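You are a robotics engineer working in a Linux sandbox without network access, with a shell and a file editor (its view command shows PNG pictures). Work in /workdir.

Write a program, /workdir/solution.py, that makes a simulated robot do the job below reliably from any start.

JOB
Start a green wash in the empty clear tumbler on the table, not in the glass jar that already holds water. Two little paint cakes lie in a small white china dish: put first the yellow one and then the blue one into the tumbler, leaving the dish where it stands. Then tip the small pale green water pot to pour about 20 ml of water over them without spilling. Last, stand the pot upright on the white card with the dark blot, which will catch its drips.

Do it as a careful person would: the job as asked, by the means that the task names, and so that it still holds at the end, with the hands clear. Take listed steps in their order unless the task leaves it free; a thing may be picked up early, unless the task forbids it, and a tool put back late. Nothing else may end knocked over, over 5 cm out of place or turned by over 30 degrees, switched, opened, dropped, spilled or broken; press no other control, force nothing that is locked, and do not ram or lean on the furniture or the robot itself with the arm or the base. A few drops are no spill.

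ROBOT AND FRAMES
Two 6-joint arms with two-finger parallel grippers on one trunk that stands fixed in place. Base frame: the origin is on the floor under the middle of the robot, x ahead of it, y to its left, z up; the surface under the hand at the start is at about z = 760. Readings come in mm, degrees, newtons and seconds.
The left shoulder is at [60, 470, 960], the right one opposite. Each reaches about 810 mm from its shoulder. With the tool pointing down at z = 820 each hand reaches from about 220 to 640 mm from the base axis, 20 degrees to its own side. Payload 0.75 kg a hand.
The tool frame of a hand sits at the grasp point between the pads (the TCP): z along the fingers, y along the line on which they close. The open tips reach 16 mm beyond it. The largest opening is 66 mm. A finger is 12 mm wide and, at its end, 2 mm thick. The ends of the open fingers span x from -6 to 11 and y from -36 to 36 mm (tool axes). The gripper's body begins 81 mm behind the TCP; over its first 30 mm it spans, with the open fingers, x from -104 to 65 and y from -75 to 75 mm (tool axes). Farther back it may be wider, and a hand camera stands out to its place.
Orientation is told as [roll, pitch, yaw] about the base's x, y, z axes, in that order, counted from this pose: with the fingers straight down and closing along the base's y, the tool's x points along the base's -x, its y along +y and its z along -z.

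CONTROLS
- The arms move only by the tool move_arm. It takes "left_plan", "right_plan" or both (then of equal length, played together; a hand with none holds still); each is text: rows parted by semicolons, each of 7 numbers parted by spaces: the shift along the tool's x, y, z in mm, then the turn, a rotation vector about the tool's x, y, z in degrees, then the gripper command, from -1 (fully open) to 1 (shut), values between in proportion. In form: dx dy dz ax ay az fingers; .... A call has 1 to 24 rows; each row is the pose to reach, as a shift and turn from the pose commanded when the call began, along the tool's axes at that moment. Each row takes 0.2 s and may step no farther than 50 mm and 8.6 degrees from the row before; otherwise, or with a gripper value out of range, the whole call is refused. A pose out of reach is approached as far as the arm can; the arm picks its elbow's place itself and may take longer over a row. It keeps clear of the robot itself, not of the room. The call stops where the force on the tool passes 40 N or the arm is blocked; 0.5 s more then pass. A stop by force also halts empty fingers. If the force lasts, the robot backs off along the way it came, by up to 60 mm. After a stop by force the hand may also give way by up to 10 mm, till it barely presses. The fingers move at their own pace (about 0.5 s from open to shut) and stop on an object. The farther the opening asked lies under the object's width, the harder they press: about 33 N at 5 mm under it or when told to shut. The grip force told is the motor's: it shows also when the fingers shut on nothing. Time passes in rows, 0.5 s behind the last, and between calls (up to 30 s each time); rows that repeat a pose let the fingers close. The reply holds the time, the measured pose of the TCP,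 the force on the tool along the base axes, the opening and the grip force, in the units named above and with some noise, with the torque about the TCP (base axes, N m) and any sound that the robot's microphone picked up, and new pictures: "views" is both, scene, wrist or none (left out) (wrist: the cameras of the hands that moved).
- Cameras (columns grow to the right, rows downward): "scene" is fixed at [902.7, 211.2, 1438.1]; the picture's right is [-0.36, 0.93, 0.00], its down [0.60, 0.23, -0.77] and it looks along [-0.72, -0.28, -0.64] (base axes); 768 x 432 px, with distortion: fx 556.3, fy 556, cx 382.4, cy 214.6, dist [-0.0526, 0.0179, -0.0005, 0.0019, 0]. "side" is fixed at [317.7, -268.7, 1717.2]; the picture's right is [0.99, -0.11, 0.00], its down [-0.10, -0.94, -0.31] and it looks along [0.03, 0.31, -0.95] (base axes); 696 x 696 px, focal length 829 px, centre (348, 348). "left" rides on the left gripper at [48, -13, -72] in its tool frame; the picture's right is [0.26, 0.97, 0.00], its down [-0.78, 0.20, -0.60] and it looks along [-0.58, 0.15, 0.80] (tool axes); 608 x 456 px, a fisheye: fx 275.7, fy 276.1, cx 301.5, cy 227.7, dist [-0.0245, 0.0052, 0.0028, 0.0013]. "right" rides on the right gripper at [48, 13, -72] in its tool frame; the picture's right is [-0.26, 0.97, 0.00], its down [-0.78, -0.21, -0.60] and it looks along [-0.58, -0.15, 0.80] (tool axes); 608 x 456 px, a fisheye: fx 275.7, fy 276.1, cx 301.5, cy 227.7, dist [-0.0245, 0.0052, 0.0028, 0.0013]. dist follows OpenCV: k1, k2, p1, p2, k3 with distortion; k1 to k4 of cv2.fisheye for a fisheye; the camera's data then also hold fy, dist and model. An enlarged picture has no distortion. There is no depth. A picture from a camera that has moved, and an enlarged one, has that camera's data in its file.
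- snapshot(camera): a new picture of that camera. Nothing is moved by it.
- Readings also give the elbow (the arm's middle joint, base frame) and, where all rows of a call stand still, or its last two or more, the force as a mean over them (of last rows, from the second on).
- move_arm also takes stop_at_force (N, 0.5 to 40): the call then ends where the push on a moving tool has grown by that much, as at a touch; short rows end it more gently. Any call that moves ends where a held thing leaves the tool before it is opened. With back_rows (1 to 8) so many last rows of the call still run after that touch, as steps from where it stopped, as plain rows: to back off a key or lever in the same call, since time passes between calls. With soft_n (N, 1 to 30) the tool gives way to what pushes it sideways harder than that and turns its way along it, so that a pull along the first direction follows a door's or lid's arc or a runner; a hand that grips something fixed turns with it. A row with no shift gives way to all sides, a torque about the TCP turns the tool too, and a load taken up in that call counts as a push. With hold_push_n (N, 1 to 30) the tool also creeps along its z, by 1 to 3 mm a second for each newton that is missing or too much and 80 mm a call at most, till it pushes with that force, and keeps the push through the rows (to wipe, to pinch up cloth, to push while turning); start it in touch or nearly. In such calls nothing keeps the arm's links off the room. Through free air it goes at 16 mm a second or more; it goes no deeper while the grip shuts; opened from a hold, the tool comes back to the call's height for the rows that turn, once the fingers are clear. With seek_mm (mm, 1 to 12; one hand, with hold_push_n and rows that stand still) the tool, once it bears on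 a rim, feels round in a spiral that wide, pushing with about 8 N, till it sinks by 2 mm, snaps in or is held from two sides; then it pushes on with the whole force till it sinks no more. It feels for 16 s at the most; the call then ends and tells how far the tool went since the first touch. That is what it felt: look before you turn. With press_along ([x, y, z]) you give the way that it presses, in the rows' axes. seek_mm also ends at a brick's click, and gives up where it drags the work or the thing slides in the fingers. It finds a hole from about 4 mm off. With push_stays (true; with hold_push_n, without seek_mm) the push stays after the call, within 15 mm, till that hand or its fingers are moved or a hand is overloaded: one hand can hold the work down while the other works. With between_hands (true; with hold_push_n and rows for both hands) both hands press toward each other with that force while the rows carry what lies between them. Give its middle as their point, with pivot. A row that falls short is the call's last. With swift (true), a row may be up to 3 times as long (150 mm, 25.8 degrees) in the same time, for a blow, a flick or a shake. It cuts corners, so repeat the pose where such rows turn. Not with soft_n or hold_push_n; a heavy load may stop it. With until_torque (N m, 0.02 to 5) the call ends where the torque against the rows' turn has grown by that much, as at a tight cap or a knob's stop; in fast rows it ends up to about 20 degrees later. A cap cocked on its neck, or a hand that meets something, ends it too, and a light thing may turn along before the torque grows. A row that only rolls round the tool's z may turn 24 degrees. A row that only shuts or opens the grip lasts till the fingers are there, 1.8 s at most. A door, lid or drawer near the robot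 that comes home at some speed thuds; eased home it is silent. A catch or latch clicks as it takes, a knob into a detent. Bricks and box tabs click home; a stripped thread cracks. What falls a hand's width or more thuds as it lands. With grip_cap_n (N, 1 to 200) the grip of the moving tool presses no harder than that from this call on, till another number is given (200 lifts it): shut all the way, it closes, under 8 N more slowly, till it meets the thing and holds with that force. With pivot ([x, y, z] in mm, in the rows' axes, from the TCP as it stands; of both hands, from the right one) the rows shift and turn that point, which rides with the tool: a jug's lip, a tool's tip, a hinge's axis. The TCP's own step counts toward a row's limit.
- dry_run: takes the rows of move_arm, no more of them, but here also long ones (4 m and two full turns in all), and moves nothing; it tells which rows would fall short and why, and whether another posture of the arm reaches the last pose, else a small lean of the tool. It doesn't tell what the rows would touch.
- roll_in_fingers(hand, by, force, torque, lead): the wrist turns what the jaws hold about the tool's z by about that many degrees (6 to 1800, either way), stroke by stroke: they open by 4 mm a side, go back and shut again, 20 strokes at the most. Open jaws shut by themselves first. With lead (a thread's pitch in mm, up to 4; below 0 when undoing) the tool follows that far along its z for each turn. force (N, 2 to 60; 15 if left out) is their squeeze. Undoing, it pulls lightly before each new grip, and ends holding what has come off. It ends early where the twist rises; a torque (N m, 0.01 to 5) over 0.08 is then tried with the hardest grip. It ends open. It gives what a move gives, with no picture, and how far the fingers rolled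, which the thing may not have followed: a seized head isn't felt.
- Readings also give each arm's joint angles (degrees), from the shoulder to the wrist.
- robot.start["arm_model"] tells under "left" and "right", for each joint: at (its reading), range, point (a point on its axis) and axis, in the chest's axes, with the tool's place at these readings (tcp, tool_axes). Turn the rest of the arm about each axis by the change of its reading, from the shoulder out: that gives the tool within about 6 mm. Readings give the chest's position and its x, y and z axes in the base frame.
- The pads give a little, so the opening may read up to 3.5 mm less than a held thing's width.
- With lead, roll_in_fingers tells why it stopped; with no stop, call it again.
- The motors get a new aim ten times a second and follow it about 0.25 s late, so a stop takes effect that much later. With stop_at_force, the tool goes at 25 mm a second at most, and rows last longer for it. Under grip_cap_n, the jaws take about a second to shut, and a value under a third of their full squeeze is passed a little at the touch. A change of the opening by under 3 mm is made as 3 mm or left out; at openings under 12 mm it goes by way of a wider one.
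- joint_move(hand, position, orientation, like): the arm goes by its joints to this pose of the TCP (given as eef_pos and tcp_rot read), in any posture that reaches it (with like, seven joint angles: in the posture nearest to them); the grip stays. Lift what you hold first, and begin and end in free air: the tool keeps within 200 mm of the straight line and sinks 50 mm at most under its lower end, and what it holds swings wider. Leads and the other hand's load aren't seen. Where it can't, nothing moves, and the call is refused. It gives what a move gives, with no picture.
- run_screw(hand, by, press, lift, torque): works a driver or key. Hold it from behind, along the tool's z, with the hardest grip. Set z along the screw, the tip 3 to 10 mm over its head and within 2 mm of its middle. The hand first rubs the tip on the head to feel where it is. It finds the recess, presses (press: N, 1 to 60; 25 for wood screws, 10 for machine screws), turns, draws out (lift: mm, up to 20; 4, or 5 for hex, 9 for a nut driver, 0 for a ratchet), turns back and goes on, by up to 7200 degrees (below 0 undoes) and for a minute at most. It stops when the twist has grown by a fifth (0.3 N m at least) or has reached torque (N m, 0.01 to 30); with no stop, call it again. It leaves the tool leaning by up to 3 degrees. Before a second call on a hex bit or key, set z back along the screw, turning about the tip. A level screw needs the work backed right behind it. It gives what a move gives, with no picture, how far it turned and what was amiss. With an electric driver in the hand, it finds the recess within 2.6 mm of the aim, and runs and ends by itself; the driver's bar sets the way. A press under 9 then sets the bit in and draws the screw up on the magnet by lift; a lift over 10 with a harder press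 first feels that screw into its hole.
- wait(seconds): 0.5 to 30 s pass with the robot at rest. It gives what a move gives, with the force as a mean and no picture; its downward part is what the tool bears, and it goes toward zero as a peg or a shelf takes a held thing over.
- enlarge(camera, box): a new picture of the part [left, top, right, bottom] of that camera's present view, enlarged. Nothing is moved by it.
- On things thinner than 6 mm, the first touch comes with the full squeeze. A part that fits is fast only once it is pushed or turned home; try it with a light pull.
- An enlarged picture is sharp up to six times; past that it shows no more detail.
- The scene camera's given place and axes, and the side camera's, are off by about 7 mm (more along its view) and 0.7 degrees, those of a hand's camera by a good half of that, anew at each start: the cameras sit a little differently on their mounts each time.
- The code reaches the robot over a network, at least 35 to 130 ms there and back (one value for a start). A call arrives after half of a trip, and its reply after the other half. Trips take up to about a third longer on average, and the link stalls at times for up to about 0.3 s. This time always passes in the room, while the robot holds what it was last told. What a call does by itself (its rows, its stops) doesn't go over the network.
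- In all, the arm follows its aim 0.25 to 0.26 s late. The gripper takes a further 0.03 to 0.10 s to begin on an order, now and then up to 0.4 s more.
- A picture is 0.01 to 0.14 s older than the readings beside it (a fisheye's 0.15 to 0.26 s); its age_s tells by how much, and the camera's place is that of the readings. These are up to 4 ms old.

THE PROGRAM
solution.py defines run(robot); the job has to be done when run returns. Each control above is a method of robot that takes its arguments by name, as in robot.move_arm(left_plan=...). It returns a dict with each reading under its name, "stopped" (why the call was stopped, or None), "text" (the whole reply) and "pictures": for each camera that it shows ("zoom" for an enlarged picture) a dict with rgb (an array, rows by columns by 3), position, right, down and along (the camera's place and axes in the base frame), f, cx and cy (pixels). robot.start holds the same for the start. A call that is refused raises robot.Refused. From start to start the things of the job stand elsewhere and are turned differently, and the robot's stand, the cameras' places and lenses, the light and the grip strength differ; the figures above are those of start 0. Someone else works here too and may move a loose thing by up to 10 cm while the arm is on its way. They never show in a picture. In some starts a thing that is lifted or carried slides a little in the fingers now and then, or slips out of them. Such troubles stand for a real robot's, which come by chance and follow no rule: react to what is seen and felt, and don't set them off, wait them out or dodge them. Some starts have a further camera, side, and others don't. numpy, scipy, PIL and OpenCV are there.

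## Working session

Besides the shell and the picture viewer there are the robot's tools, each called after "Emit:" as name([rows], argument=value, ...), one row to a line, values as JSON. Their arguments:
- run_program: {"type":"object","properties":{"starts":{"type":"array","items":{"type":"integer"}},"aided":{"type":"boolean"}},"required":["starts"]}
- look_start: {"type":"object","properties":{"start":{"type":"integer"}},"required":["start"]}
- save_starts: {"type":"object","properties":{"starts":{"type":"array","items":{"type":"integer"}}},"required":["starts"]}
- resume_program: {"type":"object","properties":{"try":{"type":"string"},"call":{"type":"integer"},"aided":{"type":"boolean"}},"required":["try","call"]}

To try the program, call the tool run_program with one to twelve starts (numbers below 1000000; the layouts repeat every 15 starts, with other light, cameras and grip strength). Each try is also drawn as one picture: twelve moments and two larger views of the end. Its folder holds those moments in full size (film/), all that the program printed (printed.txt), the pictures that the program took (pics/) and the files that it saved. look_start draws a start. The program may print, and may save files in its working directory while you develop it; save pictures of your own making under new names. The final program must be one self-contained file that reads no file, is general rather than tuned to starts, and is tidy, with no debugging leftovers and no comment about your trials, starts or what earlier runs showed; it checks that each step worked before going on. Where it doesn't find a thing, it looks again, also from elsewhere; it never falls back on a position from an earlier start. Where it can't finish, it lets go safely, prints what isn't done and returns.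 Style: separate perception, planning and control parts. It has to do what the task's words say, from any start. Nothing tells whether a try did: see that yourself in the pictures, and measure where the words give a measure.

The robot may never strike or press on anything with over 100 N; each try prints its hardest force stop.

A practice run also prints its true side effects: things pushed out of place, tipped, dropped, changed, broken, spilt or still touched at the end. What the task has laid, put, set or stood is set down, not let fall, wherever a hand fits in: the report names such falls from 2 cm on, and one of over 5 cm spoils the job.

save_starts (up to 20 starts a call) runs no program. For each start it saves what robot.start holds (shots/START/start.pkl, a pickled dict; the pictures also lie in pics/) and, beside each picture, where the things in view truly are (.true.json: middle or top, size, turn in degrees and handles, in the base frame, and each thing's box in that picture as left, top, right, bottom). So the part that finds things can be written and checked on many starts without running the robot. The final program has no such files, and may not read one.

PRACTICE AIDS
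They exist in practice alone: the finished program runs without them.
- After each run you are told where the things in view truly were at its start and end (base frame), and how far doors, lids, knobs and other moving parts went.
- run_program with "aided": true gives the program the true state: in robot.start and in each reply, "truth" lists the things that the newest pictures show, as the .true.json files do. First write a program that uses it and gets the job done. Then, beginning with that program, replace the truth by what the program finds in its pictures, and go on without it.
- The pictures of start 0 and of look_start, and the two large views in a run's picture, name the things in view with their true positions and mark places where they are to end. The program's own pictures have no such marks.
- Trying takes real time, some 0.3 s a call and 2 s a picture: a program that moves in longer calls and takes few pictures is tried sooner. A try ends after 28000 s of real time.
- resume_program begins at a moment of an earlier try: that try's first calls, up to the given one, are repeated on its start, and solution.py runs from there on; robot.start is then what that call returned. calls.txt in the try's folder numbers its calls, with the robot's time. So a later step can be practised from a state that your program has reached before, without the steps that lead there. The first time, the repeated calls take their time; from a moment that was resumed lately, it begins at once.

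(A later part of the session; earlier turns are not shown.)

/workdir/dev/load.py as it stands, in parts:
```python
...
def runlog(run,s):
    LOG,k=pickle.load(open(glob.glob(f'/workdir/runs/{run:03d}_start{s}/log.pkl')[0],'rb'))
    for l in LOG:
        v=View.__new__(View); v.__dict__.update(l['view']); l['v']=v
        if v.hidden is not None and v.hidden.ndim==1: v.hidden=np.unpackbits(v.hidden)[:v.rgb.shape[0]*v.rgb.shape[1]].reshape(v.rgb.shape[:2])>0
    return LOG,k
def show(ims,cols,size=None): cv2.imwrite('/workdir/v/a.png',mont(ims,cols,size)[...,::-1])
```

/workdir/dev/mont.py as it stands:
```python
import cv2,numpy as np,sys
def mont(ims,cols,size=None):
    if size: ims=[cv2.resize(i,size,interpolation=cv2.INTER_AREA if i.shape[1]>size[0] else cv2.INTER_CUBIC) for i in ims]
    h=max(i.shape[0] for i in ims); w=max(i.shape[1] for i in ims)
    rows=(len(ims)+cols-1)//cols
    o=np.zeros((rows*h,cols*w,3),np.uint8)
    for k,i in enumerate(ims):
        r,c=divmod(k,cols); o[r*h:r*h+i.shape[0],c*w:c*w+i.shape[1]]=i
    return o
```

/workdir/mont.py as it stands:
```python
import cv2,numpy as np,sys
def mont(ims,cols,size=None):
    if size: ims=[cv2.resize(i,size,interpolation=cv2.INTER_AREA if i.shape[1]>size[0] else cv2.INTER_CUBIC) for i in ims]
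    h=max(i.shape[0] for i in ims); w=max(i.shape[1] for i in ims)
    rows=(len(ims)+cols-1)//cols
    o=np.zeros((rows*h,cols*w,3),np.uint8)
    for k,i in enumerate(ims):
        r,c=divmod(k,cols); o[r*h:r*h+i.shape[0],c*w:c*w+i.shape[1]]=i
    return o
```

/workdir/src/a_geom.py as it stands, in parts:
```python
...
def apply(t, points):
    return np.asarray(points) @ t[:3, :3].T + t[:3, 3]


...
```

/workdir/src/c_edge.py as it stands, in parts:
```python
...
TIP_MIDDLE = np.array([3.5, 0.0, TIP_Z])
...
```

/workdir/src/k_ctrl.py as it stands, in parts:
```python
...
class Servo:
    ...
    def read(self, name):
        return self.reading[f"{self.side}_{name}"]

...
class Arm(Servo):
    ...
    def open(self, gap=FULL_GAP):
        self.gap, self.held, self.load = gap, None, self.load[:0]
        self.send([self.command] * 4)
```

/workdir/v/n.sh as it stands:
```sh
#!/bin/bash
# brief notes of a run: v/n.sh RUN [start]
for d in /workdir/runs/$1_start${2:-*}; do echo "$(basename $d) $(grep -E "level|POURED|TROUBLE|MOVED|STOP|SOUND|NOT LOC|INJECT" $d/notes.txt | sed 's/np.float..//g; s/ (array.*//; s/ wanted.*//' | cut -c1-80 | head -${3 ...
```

Emit:
run_program(starts=[30,31,32,33,34,35,36,37,38,39,40,41])

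```text
start 30: the program ran to its end; ended at 360 s after 191 calls; force stops 0; side effects: none; picture: runs/038_start30/film.png
truly, at the start (base frame, mm): lemon yellow cake middle [420.0, 201.0, 768.0], turned -90.0 degrees; spare rinsing glass middle [483.0, -3.0, 806.0], turned 97.0 degrees; cobalt blue cake middle [430.0, 190.0, 776.0], turned -92.0 degrees; celadon water pot middle [471.0, -132.0, 787.0], turned 164.0 degrees; blotted card middle [375.0, -214.0, 761.0], turned 96.0 degrees; china tinting dish middle [425.0, 200.0, 772.0], turned -90.0 degrees; trial card middle [607.0, -135.0, 761.0], turned -94.0 degrees; quill pen middle [584.0, 239.0, 763.0], turned -91.0 degrees; embosser lever middle [617.0, -410.0, 969.0], turned to -0.0 degrees (shut 0.0, open 50.0); brown pencil stub middle [596.0, 233.0, 762.0], turned -92.0 degrees; fine red brush middle [609.0, 239.0, 761.0], turned -91.0 degrees; dip pen middle [625.0, 228.0, 764.0], turned -90.0 degrees
truly, at the end (base frame, mm): lemon yellow cake middle [482.0, -13.0, 776.0], turned -78.0 degrees; spare rinsing glass middle [483.0, -3.0, 806.0], turned 97.0 degrees; cobalt blue cake middle [500.0, 1.0, 776.0], turned 73.0 degrees; celadon water pot middle [375.0, -213.0, 789.0], turned 172.0 degrees; blotted card middle [375.0, -214.0, 761.0], turned 96.0 degrees; embosser lever middle [617.0, -410.0, 969.0], turned to -0.0 degrees (shut 0.0, open 50.0); china tinting dish middle [425.0, 200.0, 772.0], turned -90.0 degrees; watercolour block middle [582.0, 535.0, 765.0], turned -87.0 degrees
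truly, parts that move: embosser lever turns from 0 (shut) to 50 (open) degrees: -0 at the start, -0 to -0 on the way, -0 at the end; right ribbon tab turns from 0 (shut) to 50 (open) degrees: -1 at the start, -1 to -1 on the way, -1 at the end; embossing die slides from 0 (shut) to 12 (open) mm: 0 at the start, 0 to 0 on the way, 0 at the end; left ribbon tab turns from 0 (shut) to 50 (open) degrees: -0 at the start, -0 to -0 on the way, -0 at the end
Done: both cakes and about 20 ml of water are in the tumbler, and the pot is on the card.

start 31: the program ran to its end; ended at 359 s after 195 calls; force stops 0; side effects: none; picture: runs/038_start31/film.png
truly, at the start (base frame, mm): lemon yellow cake middle [520.0, 201.0, 768.0], turned -90.0 degrees; spare rinsing glass middle [419.0, 74.0, 806.0], turned 163.0 degrees; cobalt blue cake middle [531.0, 190.0, 776.0], turned -92.0 degrees; celadon water pot middle [530.0, -172.0, 787.0], turned -67.0 degrees; blotted card middle [411.0, -115.0, 761.0], turned 119.0 degrees; china tinting dish middle [525.0, 200.0, 772.0], turned -90.0 degrees
truly, at the end (base frame, mm): lemon yellow cake middle [401.0, 65.0, 776.0], turned 125.0 degrees; spare rinsing glass middle [419.0, 74.0, 806.0], turned 163.0 degrees; cobalt blue cake middle [414.0, 81.0, 776.0], turned -47.0 degrees; celadon water pot middle [413.0, -115.0, 789.0], turned -41.0 degrees; blotted card middle [411.0, -115.0, 761.0], turned 119.0 degrees
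truly, parts that move: right ribbon tab turns from 0 (shut) to 50 (open) degrees: -1 at the start, -1 to -1 on the way, -1 at the end; supply drawer slides from 0 (shut) to 320 (open) mm: 0 at the start, 0 to 0 on the way, 0 at the end; embosser lever turns from 0 (shut) to 50 (open) degrees: -0 at the start, -0 to -0 on the way, -0 at the end; embossing die slides from 0 (shut) to 12 (open) mm: 0 at the start, 0 to 0 on the way, 0 at the end
Done: both cakes and about 20 ml of water are in the tumbler, and the pot is on the card.

start 32: the program ran to its end; ended at 366 s after 192 calls; force stops 0; side effects: none; picture: runs/038_start32/film.png
truly, at the start (base frame, mm): lemon yellow cake middle [370.0, 151.0, 768.0], turned -90.0 degrees; spare rinsing glass middle [338.0, 45.0, 806.0], turned -76.0 degrees; cobalt blue cake middle [380.0, 140.0, 776.0], turned -92.0 degrees; celadon water pot middle [440.0, -54.0, 787.0], turned -117.0 degrees; blotted card middle [351.0, -229.0, 761.0], turned 147.0 degrees; china tinting dish middle [375.0, 150.0, 772.0], turned -90.0 degrees; quill pen middle [534.0, 189.0, 763.0], turned -91.0 degrees; brown pencil stub middle [546.0, 183.0, 762.0], turned -92.0 degrees; fine red brush middle [559.0, 189.0, 761.0], turned -91.0 degrees
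truly, at the end (base frame, mm): lemon yellow cake middle [335.0, 50.0, 776.0], turned -57.0 degrees; spare rinsing glass middle [338.0, 45.0, 806.0], turned -76.0 degrees; cobalt blue cake middle [333.0, 44.0, 784.0], turned 122.0 degrees; celadon water pot middle [350.0, -226.0, 789.0], turned -86.0 degrees; blotted card middle [351.0, -229.0, 761.0], turned 147.0 degrees; embosser lever middle [567.0, -460.0, 969.0], turned to -0.0 degrees (shut 0.0, open 50.0); watercolour block middle [532.0, 485.0, 765.0], turned -87.0 degrees; mop brush middle [485.0, 720.0, 765.0], turned 88.0 degrees; embossing die middle [632.0, -460.0, 817.0], slid to 0.0 (shut 0.0, open 12.0)
truly, parts that move: embosser lever turns from 0 (shut) to 50 (open) degrees: -0 at the start, -0 to -0 on the way, -0 at the end; embossing die slides from 0 (shut) to 12 (open) mm: 0 at the start, 0 to 0 on the way, 0 at the end; right ribbon tab turns from 0 (shut) to 50 (open) degrees: -1 at the start, -1 to -1 on the way, -1 at the end; left ribbon tab turns from 0 (shut) to 50 (open) degrees: -0 at the start, -0 to -0 on the way, -0 at the end
Done: both cakes and about 21 ml of water are in the tumbler, and the pot is on the card.

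start 33: the program ran to its end; ended at 326 s after 184 calls; force stops 0; side effects: none; picture: runs/038_start33/film.png
truly, at the start (base frame, mm): lemon yellow cake middle [370.0, 351.0, 768.0], turned -90.0 degrees; spare rinsing glass middle [286.0, 230.0, 806.0], turned -23.0 degrees; cobalt blue cake middle [380.0, 340.0, 776.0], turned -92.0 degrees; celadon water pot middle [438.0, 167.0, 787.0], turned 112.0 degrees; blotted card middle [304.0, 30.0, 761.0], turned 27.0 degrees; embosser lever middle [567.0, -260.0, 969.0], turned to -0.0 degrees (shut 0.0, open 50.0); embossing die middle [632.0, -260.0, 817.0], slid to 0.0 (shut 0.0, open 12.0); china tinting dish middle [375.0, 350.0, 772.0], turned -90.0 degrees
truly, at the end (base frame, mm): spare rinsing glass middle [286.0, 230.0, 806.0], turned -23.0 degrees; cobalt blue cake middle [283.0, 233.0, 784.0], turned -49.0 degrees; celadon water pot middle [305.0, 27.0, 789.0], turned 104.0 degrees; blotted card middle [304.0, 30.0, 761.0], turned 27.0 degrees; china tinting dish middle [375.0, 350.0, 772.0], turned -90.0 degrees; embosser lever middle [567.0, -260.0, 969.0], turned to -0.0 degrees (shut 0.0, open 50.0); quill pen middle [534.0, 389.0, 763.0], turned -91.0 degrees; brown pencil stub middle [546.0, 383.0, 762.0], turned -92.0 degrees; fine red brush middle [559.0, 389.0, 761.0], turned -91.0 degrees; dip pen middle [575.0, 378.0, 764.0], turned -90.0 degrees
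truly, parts that move: embosser lever turns from 0 (shut) to 50 (open) degrees: -0 at the start, -0 to -0 on the way, -0 at the end; embossing die slides from 0 (shut) to 12 (open) mm: 0 at the start, 0 to 0 on the way, 0 at the end; right ribbon tab turns from 0 (shut) to 50 (open) degrees: -1 at the start, -1 to -1 on the way, -1 at the end; left ribbon tab turns from 0 (shut) to 50 (open) degrees: -0 at the start, -0 to -0 on the way, -0 at the end; brass hook turns from 0 (shut) to 80 (open) degrees: -0 at the start, -0 to -0 on the way, -0 at the end
Done: both cakes and about 21 ml of water are in the tumbler, and the pot is on the card.

start 34: the program ran to its end; ended at 376 s after 196 calls; force stops 0; side effects: none; picture: runs/038_start34/film.png
truly, at the start (base frame, mm): lemon yellow cake middle [470.0, 201.0, 768.0], turned -90.0 degrees; spare rinsing glass middle [539.0, 85.0, 806.0], turned 69.0 degrees; cobalt blue cake middle [480.0, 190.0, 776.0], turned -92.0 degrees; celadon water pot middle [511.0, -57.0, 787.0], turned -82.0 degrees; blotted card middle [417.0, -103.0, 761.0], turned -112.0 degrees; china tinting dish middle [475.0, 200.0, 772.0], turned -90.0 degrees
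truly, at the end (base frame, mm): spare rinsing glass middle [539.0, 85.0, 806.0], turned 68.0 degrees; cobalt blue cake middle [539.0, 85.0, 784.0], turned 170.0 degrees; celadon water pot middle [418.0, -103.0, 789.0], turned -83.0 degrees; blotted card middle [417.0, -103.0, 761.0], turned -112.0 degrees; embosser lever middle [667.0, -410.0, 969.0], turned to -0.0 degrees (shut 0.0, open 50.0)
truly, parts that move: right ribbon tab turns from 0 (shut) to 50 (open) degrees: -1 at the start, -1 to -1 on the way, -1 at the end; supply drawer slides from 0 (shut) to 320 (open) mm: 0 at the start, 0 to 0 on the way, 0 at the end; embosser lever turns from 0 (shut) to 50 (open) degrees: -0 at the start, -0 to -0 on the way, -0 at the end; embossing die slides from 0 (shut) to 12 (open) mm: 0 at the start, 0 to 0 on the way, 0 at the end; left ribbon tab turns from 0 (shut) to 50 (open) degrees: -0 at the start, -0 to -0 on the way, -0 at the end; brass hook turns from 0 (shut) to 80 (open) degrees: -0 at the start, -0 to -0 on the way, -0 at the end
Done: both cakes and about 21 ml of water are in the tumbler, and the pot is on the card.

start 35: the program ran to its end; ended at 350 s after 191 calls; force stops 0; side effects: none; picture: runs/038_start35/film.png
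truly, at the start (base frame, mm): lemon yellow cake middle [420.0, 201.0, 768.0], turned -90.0 degrees; spare rinsing glass middle [493.0, 3.0, 806.0], turned -166.0 degrees; cobalt blue cake middle [430.0, 190.0, 776.0], turned -92.0 degrees; celadon water pot middle [488.0, -94.0, 787.0], turned -113.0 degrees; blotted card middle [371.0, -165.0, 761.0], turned -111.0 degrees; china tinting dish middle [425.0, 200.0, 772.0], turned -90.0 degrees; quill pen middle [584.0, 239.0, 763.0], turned -91.0 degrees; brown pencil stub middle [596.0, 233.0, 762.0], turned -92.0 degrees; fine red brush middle [609.0, 239.0, 761.0], turned -91.0 degrees; dip pen middle [625.0, 228.0, 764.0], turned -90.0 degrees
truly, at the end (base frame, mm): lemon yellow cake middle [504.0, -9.0, 776.0], turned -48.0 degrees; spare rinsing glass middle [493.0, 3.0, 806.0], turned -166.0 degrees; cobalt blue cake middle [478.0, 12.0, 776.0], turned 124.0 degrees; celadon water pot middle [370.0, -166.0, 789.0], turned -108.0 degrees; blotted card middle [371.0, -165.0, 761.0], turned -111.0 degrees; embosser lever middle [617.0, -410.0, 969.0], turned to -0.0 degrees (shut 0.0, open 50.0); china tinting dish middle [425.0, 200.0, 772.0], turned -90.0 degrees; watercolour block middle [582.0, 535.0, 765.0], turned -87.0 degrees
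truly, parts that move: right ribbon tab turns from 0 (shut) to 50 (open) degrees: -1 at the start, -1 to -1 on the way, -1 at the end; embosser lever turns from 0 (shut) to 50 (open) degrees: -0 at the start, -0 to -0 on the way, -0 at the end; embossing die slides from 0 (shut) to 12 (open) mm: 0 at the start, 0 to 0 on the way, 0 at the end; left ribbon tab turns from 0 (shut) to 50 (open) degrees: -0 at the start, -0 to -0 on the way, -0 at the end; brass hook turns from 0 (shut) to 80 (open) degrees: -0 at the start, -0 to -0 on the way, -0 at the end
Done: both cakes and about 20 ml of water are in the tumbler, and the pot is on the card.

start 36: the program ran to its end; ended at 475 s after 284 calls; force stops 0; side effects: none; picture: runs/038_start36/film.png
truly, at the start (base frame, mm): lemon yellow cake middle [420.0, 201.0, 768.0], turned -90.0 degrees; spare rinsing glass middle [451.0, 80.0, 806.0], turned 120.0 degrees; cobalt blue cake middle [431.0, 190.0, 776.0], turned -92.0 degrees; celadon water pot middle [492.0, -29.0, 787.0], turned -85.0 degrees; blotted card middle [343.0, -131.0, 761.0], turned 143.0 degrees; china tinting dish middle [425.0, 200.0, 772.0], turned -90.0 degrees
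truly, at the end (base frame, mm): spare rinsing glass middle [451.0, 80.0, 806.0], turned 120.0 degrees; celadon water pot middle [341.0, -131.0, 789.0], turned -65.0 degrees; blotted card middle [343.0, -131.0, 761.0], turned 143.0 degrees; embosser lever middle [617.0, -410.0, 969.0], turned to -0.0 degrees (shut 0.0, open 50.0); china tinting dish middle [424.0, 200.0, 772.0], turned -90.0 degrees; watercolour block middle [582.0, 535.0, 765.0], turned -87.0 degrees
truly, parts that move: right ribbon tab turns from 0 (shut) to 50 (open) degrees: -1 at the start, -1 to -1 on the way, -1 at the end; embosser lever turns from 0 (shut) to 50 (open) degrees: -0 at the start, -0 to -0 on the way, -0 at the end; embossing die slides from 0 (shut) to 12 (open) mm: 0 at the start, 0 to 0 on the way, 0 at the end; left ribbon tab turns from 0 (shut) to 50 (open) degrees: -0 at the start, -0 to -0 on the way, -0 at the end
Trying again: the pot has slid too far in the fingers.
Trying again: the pot is not made out in the fingers.
Trying again: the pot is not made out in the fingers.
Trying again: the pot is not made out in the fingers.
Trying again: the pot is not made out in the fingers.
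Trying again: the pot is not made out in the fingers.
Trying again: the tumbler is out of reach with this grip.
Done: both cakes and about 21 ml of water are in the tumbler, and the pot is on the card.

start 37: the program ran to its end; ended at 353 s after 189 calls; force stops 0; side effects: none; picture: runs/038_start37/film.png
truly, at the start (base frame, mm): lemon yellow cake middle [420.0, 201.0, 768.0], turned -90.0 degrees; spare rinsing glass middle [484.0, 50.0, 806.0], turned -140.0 degrees; cobalt blue cake middle [430.0, 190.0, 776.0], turned -92.0 degrees; celadon water pot middle [489.0, -167.0, 787.0], turned -155.0 degrees; blotted card middle [320.0, -171.0, 761.0], turned -129.0 degrees; china tinting dish middle [425.0, 200.0, 772.0], turned -90.0 degrees; trial card middle [600.0, -135.0, 761.0], turned -94.0 degrees
truly, at the end (base frame, mm): lemon yellow cake middle [489.0, 45.0, 776.0], turned -44.0 degrees; spare rinsing glass middle [484.0, 50.0, 806.0], turned -140.0 degrees; cobalt blue cake middle [467.0, 41.0, 776.0], turned 123.0 degrees; celadon water pot middle [321.0, -170.0, 789.0], turned -139.0 degrees; blotted card middle [320.0, -171.0, 761.0], turned -130.0 degrees; embosser lever middle [617.0, -410.0, 969.0], turned to -0.0 degrees (shut 0.0, open 50.0); china tinting dish middle [425.0, 200.0, 772.0], turned -90.0 degrees; watercolour block middle [582.0, 535.0, 765.0], turned -87.0 degrees
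truly, parts that move: right ribbon tab turns from 0 (shut) to 50 (open) degrees: -1 at the start, -1 to -1 on the way, -1 at the end; embosser lever turns from 0 (shut) to 50 (open) degrees: -0 at the start, -0 to -0 on the way, -0 at the end; embossing die slides from 0 (shut) to 12 (open) mm: 0 at the start, 0 to 0 on the way, 0 at the end; left ribbon tab turns from 0 (shut) to 50 (open) degrees: -0 at the start, -0 to -0 on the way, -0 at the end
Done: both cakes and about 20 ml of water are in the tumbler, and the pot is on the card.

start 38: the program ran to its end; ended at 362 s after 196 calls; force stops 0; side effects: none; picture: runs/038_start38/film.png
truly, at the start (base frame, mm): lemon yellow cake middle [470.0, 151.0, 768.0], turned -90.0 degrees; spare rinsing glass middle [370.0, -6.0, 806.0], turned 5.0 degrees; cobalt blue cake middle [481.0, 140.0, 776.0], turned -92.0 degrees; celadon water pot middle [475.0, -142.0, 787.0], turned -93.0 degrees; blotted card middle [349.0, -144.0, 761.0], turned 94.0 degrees; china tinting dish middle [475.0, 150.0, 772.0], turned -90.0 degrees; trial card middle [561.0, -185.0, 761.0], turned -94.0 degrees; quill pen middle [634.0, 189.0, 763.0], turned -91.0 degrees; brown pencil stub middle [646.0, 183.0, 762.0], turned -92.0 degrees; slate inkstone middle [646.0, -35.0, 770.0], turned -90.0 degrees
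truly, at the end (base frame, mm): lemon yellow cake middle [366.0, -3.0, 776.0], turned 122.0 degrees; spare rinsing glass middle [370.0, -6.0, 806.0], turned 5.0 degrees; cobalt blue cake middle [351.0, -16.0, 780.0], turned 108.0 degrees; celadon water pot middle [349.0, -143.0, 789.0], turned -74.0 degrees; blotted card middle [349.0, -144.0, 761.0], turned 94.0 degrees; embosser lever middle [667.0, -460.0, 969.0], turned to -0.0 degrees (shut 0.0, open 50.0)
truly, parts that move: right ribbon tab turns from 0 (shut) to 50 (open) degrees: -1 at the start, -1 to -1 on the way, -1 at the end; embosser lever turns from 0 (shut) to 50 (open) degrees: -0 at the start, -0 to -0 on the way, -0 at the end; left ribbon tab turns from 0 (shut) to 50 (open) degrees: -0 at the start, -0 to -0 on the way, -0 at the end; embossing die slides from 0 (shut) to 12 (open) mm: 0 at the start, 0 to 0 on the way, 0 at the end
Done: both cakes and about 21 ml of water are in the tumbler, and the pot is on the card.

start 39: the program ran to its end; ended at 354 s after 195 calls; force stops 0; side effects: none; picture: runs/038_start39/film.png
truly, at the start (base frame, mm): lemon yellow cake middle [470.0, 151.0, 768.0], turned -90.0 degrees; spare rinsing glass middle [400.0, -14.0, 806.0], turned -40.0 degrees; cobalt blue cake middle [480.0, 140.0, 776.0], turned -92.0 degrees; celadon water pot middle [479.0, -122.0, 787.0], turned 24.0 degrees; blotted card middle [372.0, -177.0, 761.0], turned 60.0 degrees; china tinting dish middle [475.0, 150.0, 772.0], turned -90.0 degrees
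truly, at the end (base frame, mm): lemon yellow cake middle [398.0, -12.0, 776.0], turned 127.0 degrees; spare rinsing glass middle [400.0, -14.0, 806.0], turned -40.0 degrees; cobalt blue cake middle [397.0, -33.0, 780.0], turned 179.0 degrees; celadon water pot middle [371.0, -176.0, 789.0], turned 52.0 degrees; blotted card middle [372.0, -177.0, 761.0], turned 60.0 degrees; embosser lever middle [667.0, -460.0, 969.0], turned to -0.0 degrees (shut 0.0, open 50.0)
truly, parts that move: right ribbon tab turns from 0 (shut) to 50 (open) degrees: -1 at the start, -1 to -1 on the way, -1 at the end; embosser lever turns from 0 (shut) to 50 (open) degrees: -0 at the start, -0 to -0 on the way, -0 at the end; left ribbon tab turns from 0 (shut) to 50 (open) degrees: -0 at the start, -0 to -0 on the way, -0 at the end
Done: both cakes and about 21 ml of water are in the tumbler, and the pot is on the card.

start 40: the program ran to its end; ended at 357 s after 187 calls; force stops 0; side effects: none; picture: runs/038_start40/film.png
truly, at the start (base frame, mm): lemon yellow cake middle [520.0, 201.0, 768.0], turned -90.0 degrees; spare rinsing glass middle [407.0, 10.0, 806.0], turned -27.0 degrees; cobalt blue cake middle [531.0, 190.0, 776.0], turned -92.0 degrees; celadon water pot middle [536.0, -143.0, 787.0], turned 55.0 degrees; blotted card middle [403.0, -120.0, 761.0], turned -172.0 degrees; china tinting dish middle [525.0, 200.0, 772.0], turned -90.0 degrees; quill pen middle [684.0, 239.0, 763.0], turned -91.0 degrees; brown pencil stub middle [696.0, 233.0, 762.0], turned -92.0 degrees; trial card middle [665.0, -165.0, 761.0], turned -94.0 degrees
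truly, at the end (base frame, mm): lemon yellow cake middle [395.0, 25.0, 776.0], turned 126.0 degrees; spare rinsing glass middle [407.0, 10.0, 806.0], turned -27.0 degrees; cobalt blue cake middle [411.0, 2.0, 776.0], turned -64.0 degrees; celadon water pot middle [402.0, -120.0, 789.0], turned 84.0 degrees; blotted card middle [403.0, -120.0, 761.0], turned -172.0 degrees
truly, parts that move: right ribbon tab turns from 0 (shut) to 50 (open) degrees: -1 at the start, -1 to -1 on the way, -1 at the end; embosser lever turns from 0 (shut) to 50 (open) degrees: -0 at the start, -0 to -0 on the way, -0 at the end; left ribbon tab turns from 0 (shut) to 50 (open) degrees: -0 at the start, -0 to -0 on the way, -0 at the end; embossing die slides from 0 (shut) to 12 (open) mm: 0 at the start, 0 to 0 on the way, 0 at the end
Done: both cakes and about 21 ml of water are in the tumbler, and the pot is on the card.

start 41: the program ran to its end; ended at 366 s after 190 calls; force stops 0; side effects: none; picture: runs/038_start41/film.png
truly, at the start (base frame, mm): lemon yellow cake middle [470.0, 151.0, 768.0], turned -90.0 degrees; spare rinsing glass middle [487.0, -1.0, 806.0], turned 67.0 degrees; cobalt blue cake middle [480.0, 140.0, 776.0], turned -92.0 degrees; celadon water pot middle [542.0, -132.0, 787.0], turned -137.0 degrees; blotted card middle [399.0, -224.0, 761.0], turned 3.0 degrees; china tinting dish middle [475.0, 150.0, 772.0], turned -90.0 degrees
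truly, at the end (base frame, mm): lemon yellow cake middle [500.0, -5.0, 776.0], turned -80.0 degrees; spare rinsing glass middle [487.0, -1.0, 806.0], turned 67.0 degrees; cobalt blue cake middle [479.0, -15.0, 776.0], turned -166.0 degrees; celadon water pot middle [402.0, -221.0, 789.0], turned -92.0 degrees; blotted card middle [400.0, -224.0, 761.0], turned 3.0 degrees; embosser lever middle [667.0, -460.0, 969.0], turned to -0.0 degrees (shut 0.0, open 50.0)
truly, parts that move: right ribbon tab turns from 0 (shut) to 50 (open) degrees: -1 at the start, -1 to -1 on the way, -1 at the end; embosser lever turns from 0 (shut) to 50 (open) degrees: -0 at the start, -0 to -0 on the way, -0 at the end; left ribbon tab turns from 0 (shut) to 50 (open) degrees: -0 at the start, -0 to -0 on the way, -0 at the end; embossing die slides from 0 (shut) to 12 (open) mm: 0 at the start, 0 to 0 on the way, 0 at the end
Done: both cakes and about 21 ml of water are in the tumbler, and the pot is on the card.
```

```bash
cd /workdir; v/n.sh 038 '*' 30; awk '/===== pour/,0' runs/038_start36/notes.txt | cut -c1-170 | head -100; cat v/t26.py
```

```text
038_start30 [95/53] level 35.68;[119/77] level 15.24;[119/77] POURED 20.44 fill 35.68 tilt 75.31 hb 4.2;
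038_start31 [102/53] level 34.66;[123/77] level 14.27;[123/77] POURED 20.39 fill 34.66 tilt 76.97 hb 4.22;
038_start32 [100/53] level 33.5;[121/77] level 12.21;[121/77] POURED 21.3 fill 33.5 tilt 78.29 hb 2.91;
038_start33 [90/53] level 33.65;[110/77] level 12.72;[110/77] POURED 20.93 fill 33.65 tilt 79.06 hb 3.85;
038_start34 [101/53] level 33.94;[120/74] NOT LOCATED (123, 59, (0.88), (0.24));[123/77] level 13.43;[123/77] POURED 20.51 fill 33.94 tilt 78.51 hb 4.25;
038_start35 [96/55] level 33.94;[117/79] level 13.59;[117/79] POURED 20.34 fill 33.94 tilt 77.35 hb 3.76;
038_start36 [96/53] level 34.08;[109/61] TROUBLE the pot has slid too far in the fingers;[115/65] level 34.08;[127/81] TROUBLE the pot is not made out in the fingers;[129/85] TROUBLE the pot is not made out in the fingers;[131/89] TROUBLE the pot is not made out in the fingers;[133/93] TROUBLE the pot is not made out in the fingers;[135/97] TROUBLE the pot is not made out in the fingers;[147/102] TROUBLE the tumbler is out of reach with this grip;[153/106] level 33.94;[174/130] level 13.31;[174/130] POURED 20.63 fill 33.94 tilt 78.73 hb 4.26;
038_start37 [93/53] level 34.52;[114/77] level 14.1;[114/77] POURED 20.42 fill 34.52 tilt 77.67 hb 4.45;
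038_start38 [103/53] level 35.97;[124/77] level 15.15;[124/77] POURED 20.82 fill 35.97 tilt 75.09 hb 3.99;
038_start39 [103/53] level 35.1;[124/77] level 14.43;[124/77] POURED 20.66 fill 35.1 tilt 76.74 hb 4.25;
038_start40 [93/53] level 36.11;[114/77] level 14.92;[114/77] POURED 21.19 fill 36.11 tilt 74.98 hb 3.69;
038_start41 [98/53] level 34.95;[119/77] level 13.86;[119/77] POURED 21.09 fill 34.95 tilt 76.76 hb 3.69;
[93/49] ===== pour clock 229.5 cpu 81.09
[96/53] pot [491.41 -27.31 760.  ] tilt 0.0 sup 0.79 from guess [ 0.34 -0.08  0.  ] 0.0
[96/53] level 34.08 (array([27.89,  0.  , -0.01]), 31, 31, np.float64(0.03))
[99/57] pot [491.51 -27.68 760.  ] tilt 0.0 sup 0.94 from guess [ 0.1  -0.37  0.  ] 0.0
[100/57] glide [492.25 -17.57 822.22] miss [-2.58 -2.53 -5.2 ] 0.79 F [-10.3, -7.2, 5.4]
[101/59] pot [491.56 -27.54 760.  ] tilt 0.0 sup 0.96 from guess [0.05 0.13 0.  ] 0.0
[102/59] glide [492.3  -17.43 777.22] miss [0.85 0.7  2.57] 0.46 F [-8.6, -6.3, 5.8]
[103/59] glide [492.3  -17.43 777.22] miss [ 0.21 -0.05  1.4 ] 0.11 F [-14.5, -9.6, 4.4]
[104/59] shut 46.8 tips [492.28 -17.28 778.52]
[105/59] glide [492.28 -17.28 816.52] miss [ 0.27  0.   -2.5 ] 0.16 F [6.8, 6.0, -8.0]
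[106/61] pot [492.4  -28.9  769.19] tilt 1.16 sup 0.89 from guess [  0.25  -0.45 -26.31] 1.24
[107/61] glide [492.95 -17.8  811.15] miss [-0.88 -0.11 -1.01] 0.29 F [-8.7, -5.9, 3.6]
[108/61] glide [492.95 -17.8  803.15] miss [0.1  0.42 2.04] 0.13 F [6.2, 5.1, 5.4]
[109/61] open 65.6 tips [493.16 -18.22 804.05]
[109/61] TROUBLE the pot has slid too far in the fingers
[112/61] open 65.6 tips [494.86 -31.45 885.23]
[112/61] RECOVERED
[115/65] pot [493.01 -28.98 760.  ] tilt 0.0 sup 0.84 from guess [ 0.19 -1.58  0.  ] 0.0
[115/65] level 34.08 (array([27.87,  0.  , -0.01]), 31, 31, np.float64(0.04))
[118/69] pot [493.07 -29.34 760.  ] tilt 0.0 sup 0.97 from guess [ 0.06 -0.36  0.  ] 0.0
[119/69] glide [493.84 -19.23 822.22] miss [ 0.26 -1.63 -0.26] 0.21 F [5.2, 4.2, 4.6]
[120/71] pot [493.04 -29.31 760.  ] tilt 0.0 sup 0.97 from guess [-0.03  0.03  0.  ] 0.0
[121/71] glide [493.81 -19.2  777.22] miss [-1.24  0.36 -0.62] 0.24 F [-14.4, -11.1, 6.2]
[122/71] shut 46.2 tips [493.23 -18.23 776.7 ]
[123/71] glide [493.23 -18.23 814.7 ] miss [-0.31 -0.83 -1.95] 0.26 F [17.6, 13.2, -7.5]
[124/73] pot [491.03 -29.89 795.43] tilt 0.67 sup 0.8 from guess [1.41 0.71 0.16] 0.38
[125/77] pot [490.53 -29.66 795.39] tilt 0.63 sup 0.8 from guess [0.19 0.1  0.08] 0.11
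[127/81] pot [442.32  -6.45 768.96] tilt 19.78 sup 0.29 from guess [ -6.66  -2.04 -30.64] 19.59
[127/81] TROUBLE the pot is not made out in the fingers
[128/81] RECOVERED
[129/85] pot [442.53  -5.23 768.89] tilt 18.76 sup 0.29 from guess [ -6.12  -1.67 -31.53] 18.71
[129/85] TROUBLE the pot is not made out in the fingers
[130/85] RECOVERED
[131/89] pot [442.54  -5.34 769.07] tilt 19.12 sup 0.26 from guess [ -6.34  -1.6  -31.6 ] 19.08
[131/89] TROUBLE the pot is not made out in the fingers
[132/89] RECOVERED
[133/93] pot [442.55  -4.86 768.81] tilt 18.6 sup 0.29 from guess [ -5.92  -1.43 -32.04] 18.57
[133/93] TROUBLE the pot is not made out in the fingers
[134/93] RECOVERED
[135/97] pot [442.57  -5.4  769.85] tilt 19.12 sup 0.28 from guess [ -6.47  -1.48 -31.16] 19.09
[135/97] TROUBLE the pot is not made out in the fingers
[136/97] RECOVERED
[137/101] pot [442.54  -5.67 770.31] tilt 19.28 sup 0.31 from guess [ -6.41  -1.45 -30.63] 19.15
[137/101] plan set down [444.38  11.4  932.37] [368.88  -0.4  929.71] [368.88  -0.4  809.71]
[138/101] glide [444.38  11.4  932.37] miss [ 0.94  0.18 -3.04] 0.28 F [-3.0, -2.6, -9.8]
[139/101] glide [368.88  -0.4  929.71] miss [-0.16  1.21 -1.44] 0.58 F [12.3, 12.7, -6.0]
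[141/102] glide [368.88  -0.4  815.71] miss [-0.41 -2.04  0.12] 0.32 F [-10.6, -9.7, 6.6]
[142/102] glide [368.88  -0.4  815.71] miss [-1.67 -0.    0.03] 0.26 F [-8.5, -7.7, 6.6]
[143/102] glide [368.88  -0.4  815.71] miss [-0.23  0.09 -0.16] 0.26 F [-2.0, -4.4, -2.7]
[144/102] glide [368.88  -0.4  807.71] miss [1.05 1.98 8.04] 1.23 F [-11.3, -8.1, 10.8]
[145/102] open 61.6 tips [370.3    0.04 811.11]
[147/102] open 65.6 tips [373.33  -0.08 927.46]
[147/102] TROUBLE the tumbler is out of reach with this grip
[149/102] open 65.6 tips [373.43   0.13 927.89]
[149/102] RECOVERED
[153/106] pot [378.08   9.67 760.  ] tilt 0.0 sup 0.88 from guess [6.74 6.67 0.  ] 0.0
[153/106] level 33.94 (array([27.85, -0.  , -0.  ]), 30, 30, np.float64(0.02))
[156/110] pot [377.84   9.52 760.  ] tilt 0.0 sup 0.97 from guess [-0.23 -0.16  0.  ] 0.0
[157/110] glide [376.62  19.58 822.22] miss [-1.39 -2.98 -0.32] 0.36 F [3.0, 2.6, 4.8]
[158/112] pot [377.87   9.32 760.  ] tilt 0.0 sup 0.97 from guess [ 0.03 -0.19  0.  ] 0.0
[159/112] glide [376.66  19.39 777.22] miss [-0.41 -0.77 -0.77] 0.22 F [-11.1, -12.6, 6.8]
[160/112] shut 46.8 tips [376.58  19.64 776.78]
[161/112] glide [376.58  19.64 814.78] miss [ 0.3  -0.22 -3.42] 0.1 F [12.1, 13.3, -9.9]
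[162/114] pot [377.49   8.87 794.  ] tilt 0.21 sup 0.78 from guess [ 1.03  0.41 -0.28] 0.34
[163/118] pot [377.44   8.89 794.13] tilt 0.3 sup 0.79 from guess [-0.04  0.03 -0.02] 0.08
[165/122] pot [442.59  -2.16 796.56] tilt 0.45 sup 0.89 from guess [ 0.15 -0.27  0.36] 0.2
[166/122] glide [444.42   9.74 867.91] miss [-1.19  0.45 -0.04] 0.49 F [-2.5, -2.9, -10.0]
[166/122] tip (np.float64(78.92239501550333), -1, 0.16) to 0 got 0.38 lip [454.35  17.99 905.96] clock 409.7
[167/123] rim dark_line [450.37  81.47] 38.73 0.76
[167/124] pot [440.3    0.21 850.49] tilt 0.71 sup 0.81 from guess [-0.15  0.37 -0.47] 0.23
[168/124] glide [471.04  98.74 884.06] miss [ 0.72 -0.81 -4.93] 0.75 F [-8.2, -7.6, 1.7]
[168/124] tip (np.float64(78.92239501550333), -1, 0.16) to 42.18 got 41.68 lip [437.81  76.37 894.76] clock 416.0
[169/125] rim dark_line [451.01  81.76] 38.71 0.98
[169/126] pot [487.38  93.97 870.54] tilt 41.73 sup 0.83 from guess [ 0.42 -0.6   0.25] 0.59
[170/126] glide [465.71 104.42 881.79] miss [-0.24  1.92 -1.  ] 0.19 F [17.2, 18.4, -6.2]
[170/126] tip (np.float64(78.92239501550333), -1, 0.16) to 77.87 got 78.04 lip [440.63  74.07 874.56] clock 422.0
[171/128] pot [482.76 113.91 885.68] tilt 78.71 sup 0.9 from guess [-0.44 -0.04 -0.27] 0.53
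[173/128] glide [444.51  10.44 868.37] miss [ 0.12 -0.    2.57] 0.53 F [17.0, 15.9, -6.1]
[173/128] tip (np.float64(78.92239501550333), -1, 0.16) to 0 got 0.27 lip [424.9   -9.9  908.52] clock 435.6
[174/130] pot [441.95   2.84 851.36] tilt 3.34 sup 0.79 from guess [ 1.32  0.49 -2.98] 3.6
[174/130] level 13.31 (array([13.59,  0.22, -0.04]), 51, 53, np.float64(0.06))
[174/130] POURED 20.63 fill 33.94 tilt 78.73 hb 4.26
[174/130] ===== put_on_card clock 436.6 cpu 123.36
[175/134] pot [441.87   2.91 851.94] tilt 3.03 sup 0.75 from guess [-0.07 -0.14  0.01] 0.31
[177/137] card [ 341.91 -129.33] 144 0.74
[177/138] pot [ 337.29 -124.08  802.39] tilt 2.97 sup 0.71 from guess [ 0.46 -0.57 -0.57] 2.11
[178/138] glide [ 337.35 -120.82  796.19] miss [-0.1   0.89  2.91] 0.26 F [-11.2, -10.2, 3.4]
[179/141] card [ 341.91 -129.33] 144 0.74
[179/142] pot [ 340.76 -129.66  778.86] tilt 0.45 sup 0.69 from guess [-0.4  -0.11 -0.02] 0.36
[180/142] glide [ 337.19 -120.58  787.27] miss [ 0.27 -0.17  2.06] 0.16 F [5.1, 2.9, 4.7]
[181/142] glide [ 337.19 -120.58  787.27] miss [ 0.16 -0.25  1.19] 0.14 F [-8.8, -7.1, 4.8]
[182/142] glide [ 337.19 -120.58  779.27] miss [-0.29  0.57  2.63] 0.25 F [-9.3, -8.2, 8.4]
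[183/142] open 66.0 tips [ 337.73 -119.52  780.88]
[187/146] pot [ 341.07 -128.45  760.  ] tilt 0.0 sup 0.79 from guess [-0.55  0.23  0.  ] 0.0
[187/146] card [ 341.91 -129.33] 144 0.82
[187/146] ===== withdraw clock 466.8 cpu 131.16
[189/146] open 66.0 tips [ 305.9  -169.21  879.68]
[189/146] RECOVERED
exec(open('/workdir/dev/load.py').read())
import re
for run,s in [(35,0),(35,20)]+[(36,s) for s in (1,2,3,4,5,6,9,10,11,13,14,26)]:
    L,k=runlog(run,s); N=open(f'/workdir/runs/{run:03d}_start{s}/notes.txt').read()
    m=re.search(r'\[\d+/(\d+)\] pot \[ *([-\d.]+) +([-\d.]+) +([-\d.]+) *\] tilt.*\n.*level ([\d.]+) .* ([\d.]+)\n',N)
    z=L[int(m.group(1))-1]['v']; pot,sup=fit_pot(z,pose([float(m.group(j)) for j in (2,3,4)]),standing=True)
    w=water_left(z,pot); print(run,s,'full was',m.group(6),'now',w and round(w,1),z.info,end=' | ')
    xy=np.array([float(x) for x in re.findall(r'card \[ *([-\d.]+) +([-\d.]+) *\]',N)[-1]])
    z=[l for l in L if l['tag']=='zoom'][-1]['v'] if s!=14 else L[123]['v']
    best=max((fit_pot(z,pose(on_table(xy+d,1.3)),standing=True) for d in np.array([[0,0],[4,0],[-4,0],[0,4],[0,-4]])),key=lambda r:r[1])
    w=water_left(z,best[0]); print('standing',w and round(w,1),z.info)
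    # chain of held fits
    held=None; out=[]; first=int(re.search(r'\[\d+/(\d+)\] shut 4',N).group(1)); lv=[int(x)-1 for x in re.findall(r'\[\d+/(\d+)\] level',N)]
    for m in re.finditer(r'\[\d+/(\d+)\] pot \[ *([-\d.]+) +([-\d.]+) +([-\d.]+) *\] tilt',N):
        i=int(m.group(1))-1
        if i<first or float(m.group(4))<761: continue
        z=L[i]['v']; j=max(j for j in range(i) if L[j]['tag']=='look'); tool=L[j]['tool']
        if held is None: held=inverse(tool)@fit_pot(z,pose([float(m.group(j)) for j in (2,3,4)]))[0]; h0=held
        pot,sup=fit_pot(z,tool@held); held=inverse(tool)@pot
        out.append('%.1f(%.2f)'%(angle_between(held[:3,2],h0[:3,2]),sup))
        if i in lv: w=water_left(z,pot); out.append(f'W={w and round(w,1)} {z.info[0][1:]} {z.info[1]}')
    print('      ',*out)
```

```bash
cd /workdir && cat > v/t31.py <<'EOF'
exec(open('/workdir/dev/load.py').read())
L,k=runlog(38,36)
M=k['moves']
for i in list(range(103,110))+list(range(121,130))+list(range(136,146)):
    m=M[i]; print(i+1,round(m['t0'],1),round(m['t'],1),m['gap'],m['stopped'],apply(m['pose'],TIP_MIDDLE),m['F'])
show([L[i]['v'].rgb for i in (60,76,80,77,100,78)],3,(460,400))
EOF
python3 v/t31.py
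```

```text
104 262.1 264.0 46.8 None [492.28 -17.28 778.52] [-14.6, -9.3, 4.8]
105 264.0 266.3 38.6 None [492.55 -17.28 814.02] [6.8, 6.0, -8.0]
106 266.3 267.2 38.6 None [492.76 -17.6  814.1 ] [-9.0, -5.1, -1.1]
107 267.2 269.2 38.6 None [492.07 -17.92 810.15] [-8.7, -5.9, 3.6]
108 269.2 270.8 38.4 None [493.05 -17.39 805.19] [6.2, 5.1, 5.4]
109 270.8 272.4 65.6 None [493.16 -18.22 804.05] [4.5, 1.8, 3.9]
110 272.4 273.3 65.6 None [493.36 -18.85 803.2 ] [-7.2, -4.7, -2.0]
122 304.6 306.6 46.2 None [493.23 -18.23 776.7 ] [-16.7, -12.3, 5.2]
123 306.6 308.3 46.2 None [492.92 -19.07 812.75] [17.6, 13.2, -7.5]
124 308.3 309.3 46.2 None [492.5  -19.29 812.43] [12.4, 7.8, -4.4]
125 309.3 311.1 46.2 None [491.84 -19.15 812.3 ] [7.8, 4.1, -2.9]
126 311.1 315.1 39.6 None [444.27  11.26 817.34] [14.8, 13.2, -7.9]
127 315.1 316.1 39.6 None [443.72  11.37 817.44] [-7.8, -6.9, -1.6]
128 316.1 318.8 39.6 None [444.25  11.64 817.43] [0.0, 1.7, -0.8]
129 318.8 319.7 39.6 None [444.25  11.64 817.43] [-0.2, 0.9, -1.0]
130 319.7 322.5 39.6 None [444.35  11.76 817.55] [0.7, -0.4, -2.3]
137 333.6 334.6 39.6 None [444.4   11.41 817.82] [-7.5, -6.7, -1.7]
138 334.6 341.5 39.6 None [445.32  11.58 929.32] [-3.0, -2.6, -9.8]
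139 341.5 344.1 39.6 None [368.72   0.81 928.27] [12.3, 12.7, -6.0]
140 344.1 345.0 39.6 None [368.72   0.71 928.37] [-0.9, 1.4, -1.3]
141 345.0 349.8 39.6 None [368.47  -2.45 815.83] [-10.6, -9.7, 6.6]
142 349.8 350.9 39.6 None [367.21  -0.41 815.74] [-8.5, -7.7, 6.6]
143 350.9 352.1 39.6 None [368.65  -0.32 815.55] [-2.0, -4.4, -2.7]
144 352.1 353.6 39.6 None [369.93   1.58 815.75] [-11.3, -8.1, 10.8]
145 353.6 355.2 61.6 None [370.3    0.04 811.11] [-7.0, -6.8, 4.6]
146 355.2 357.7 61.6 None [372.27  -0.49 925.31] [-1.7, -1.0, -9.3]
```

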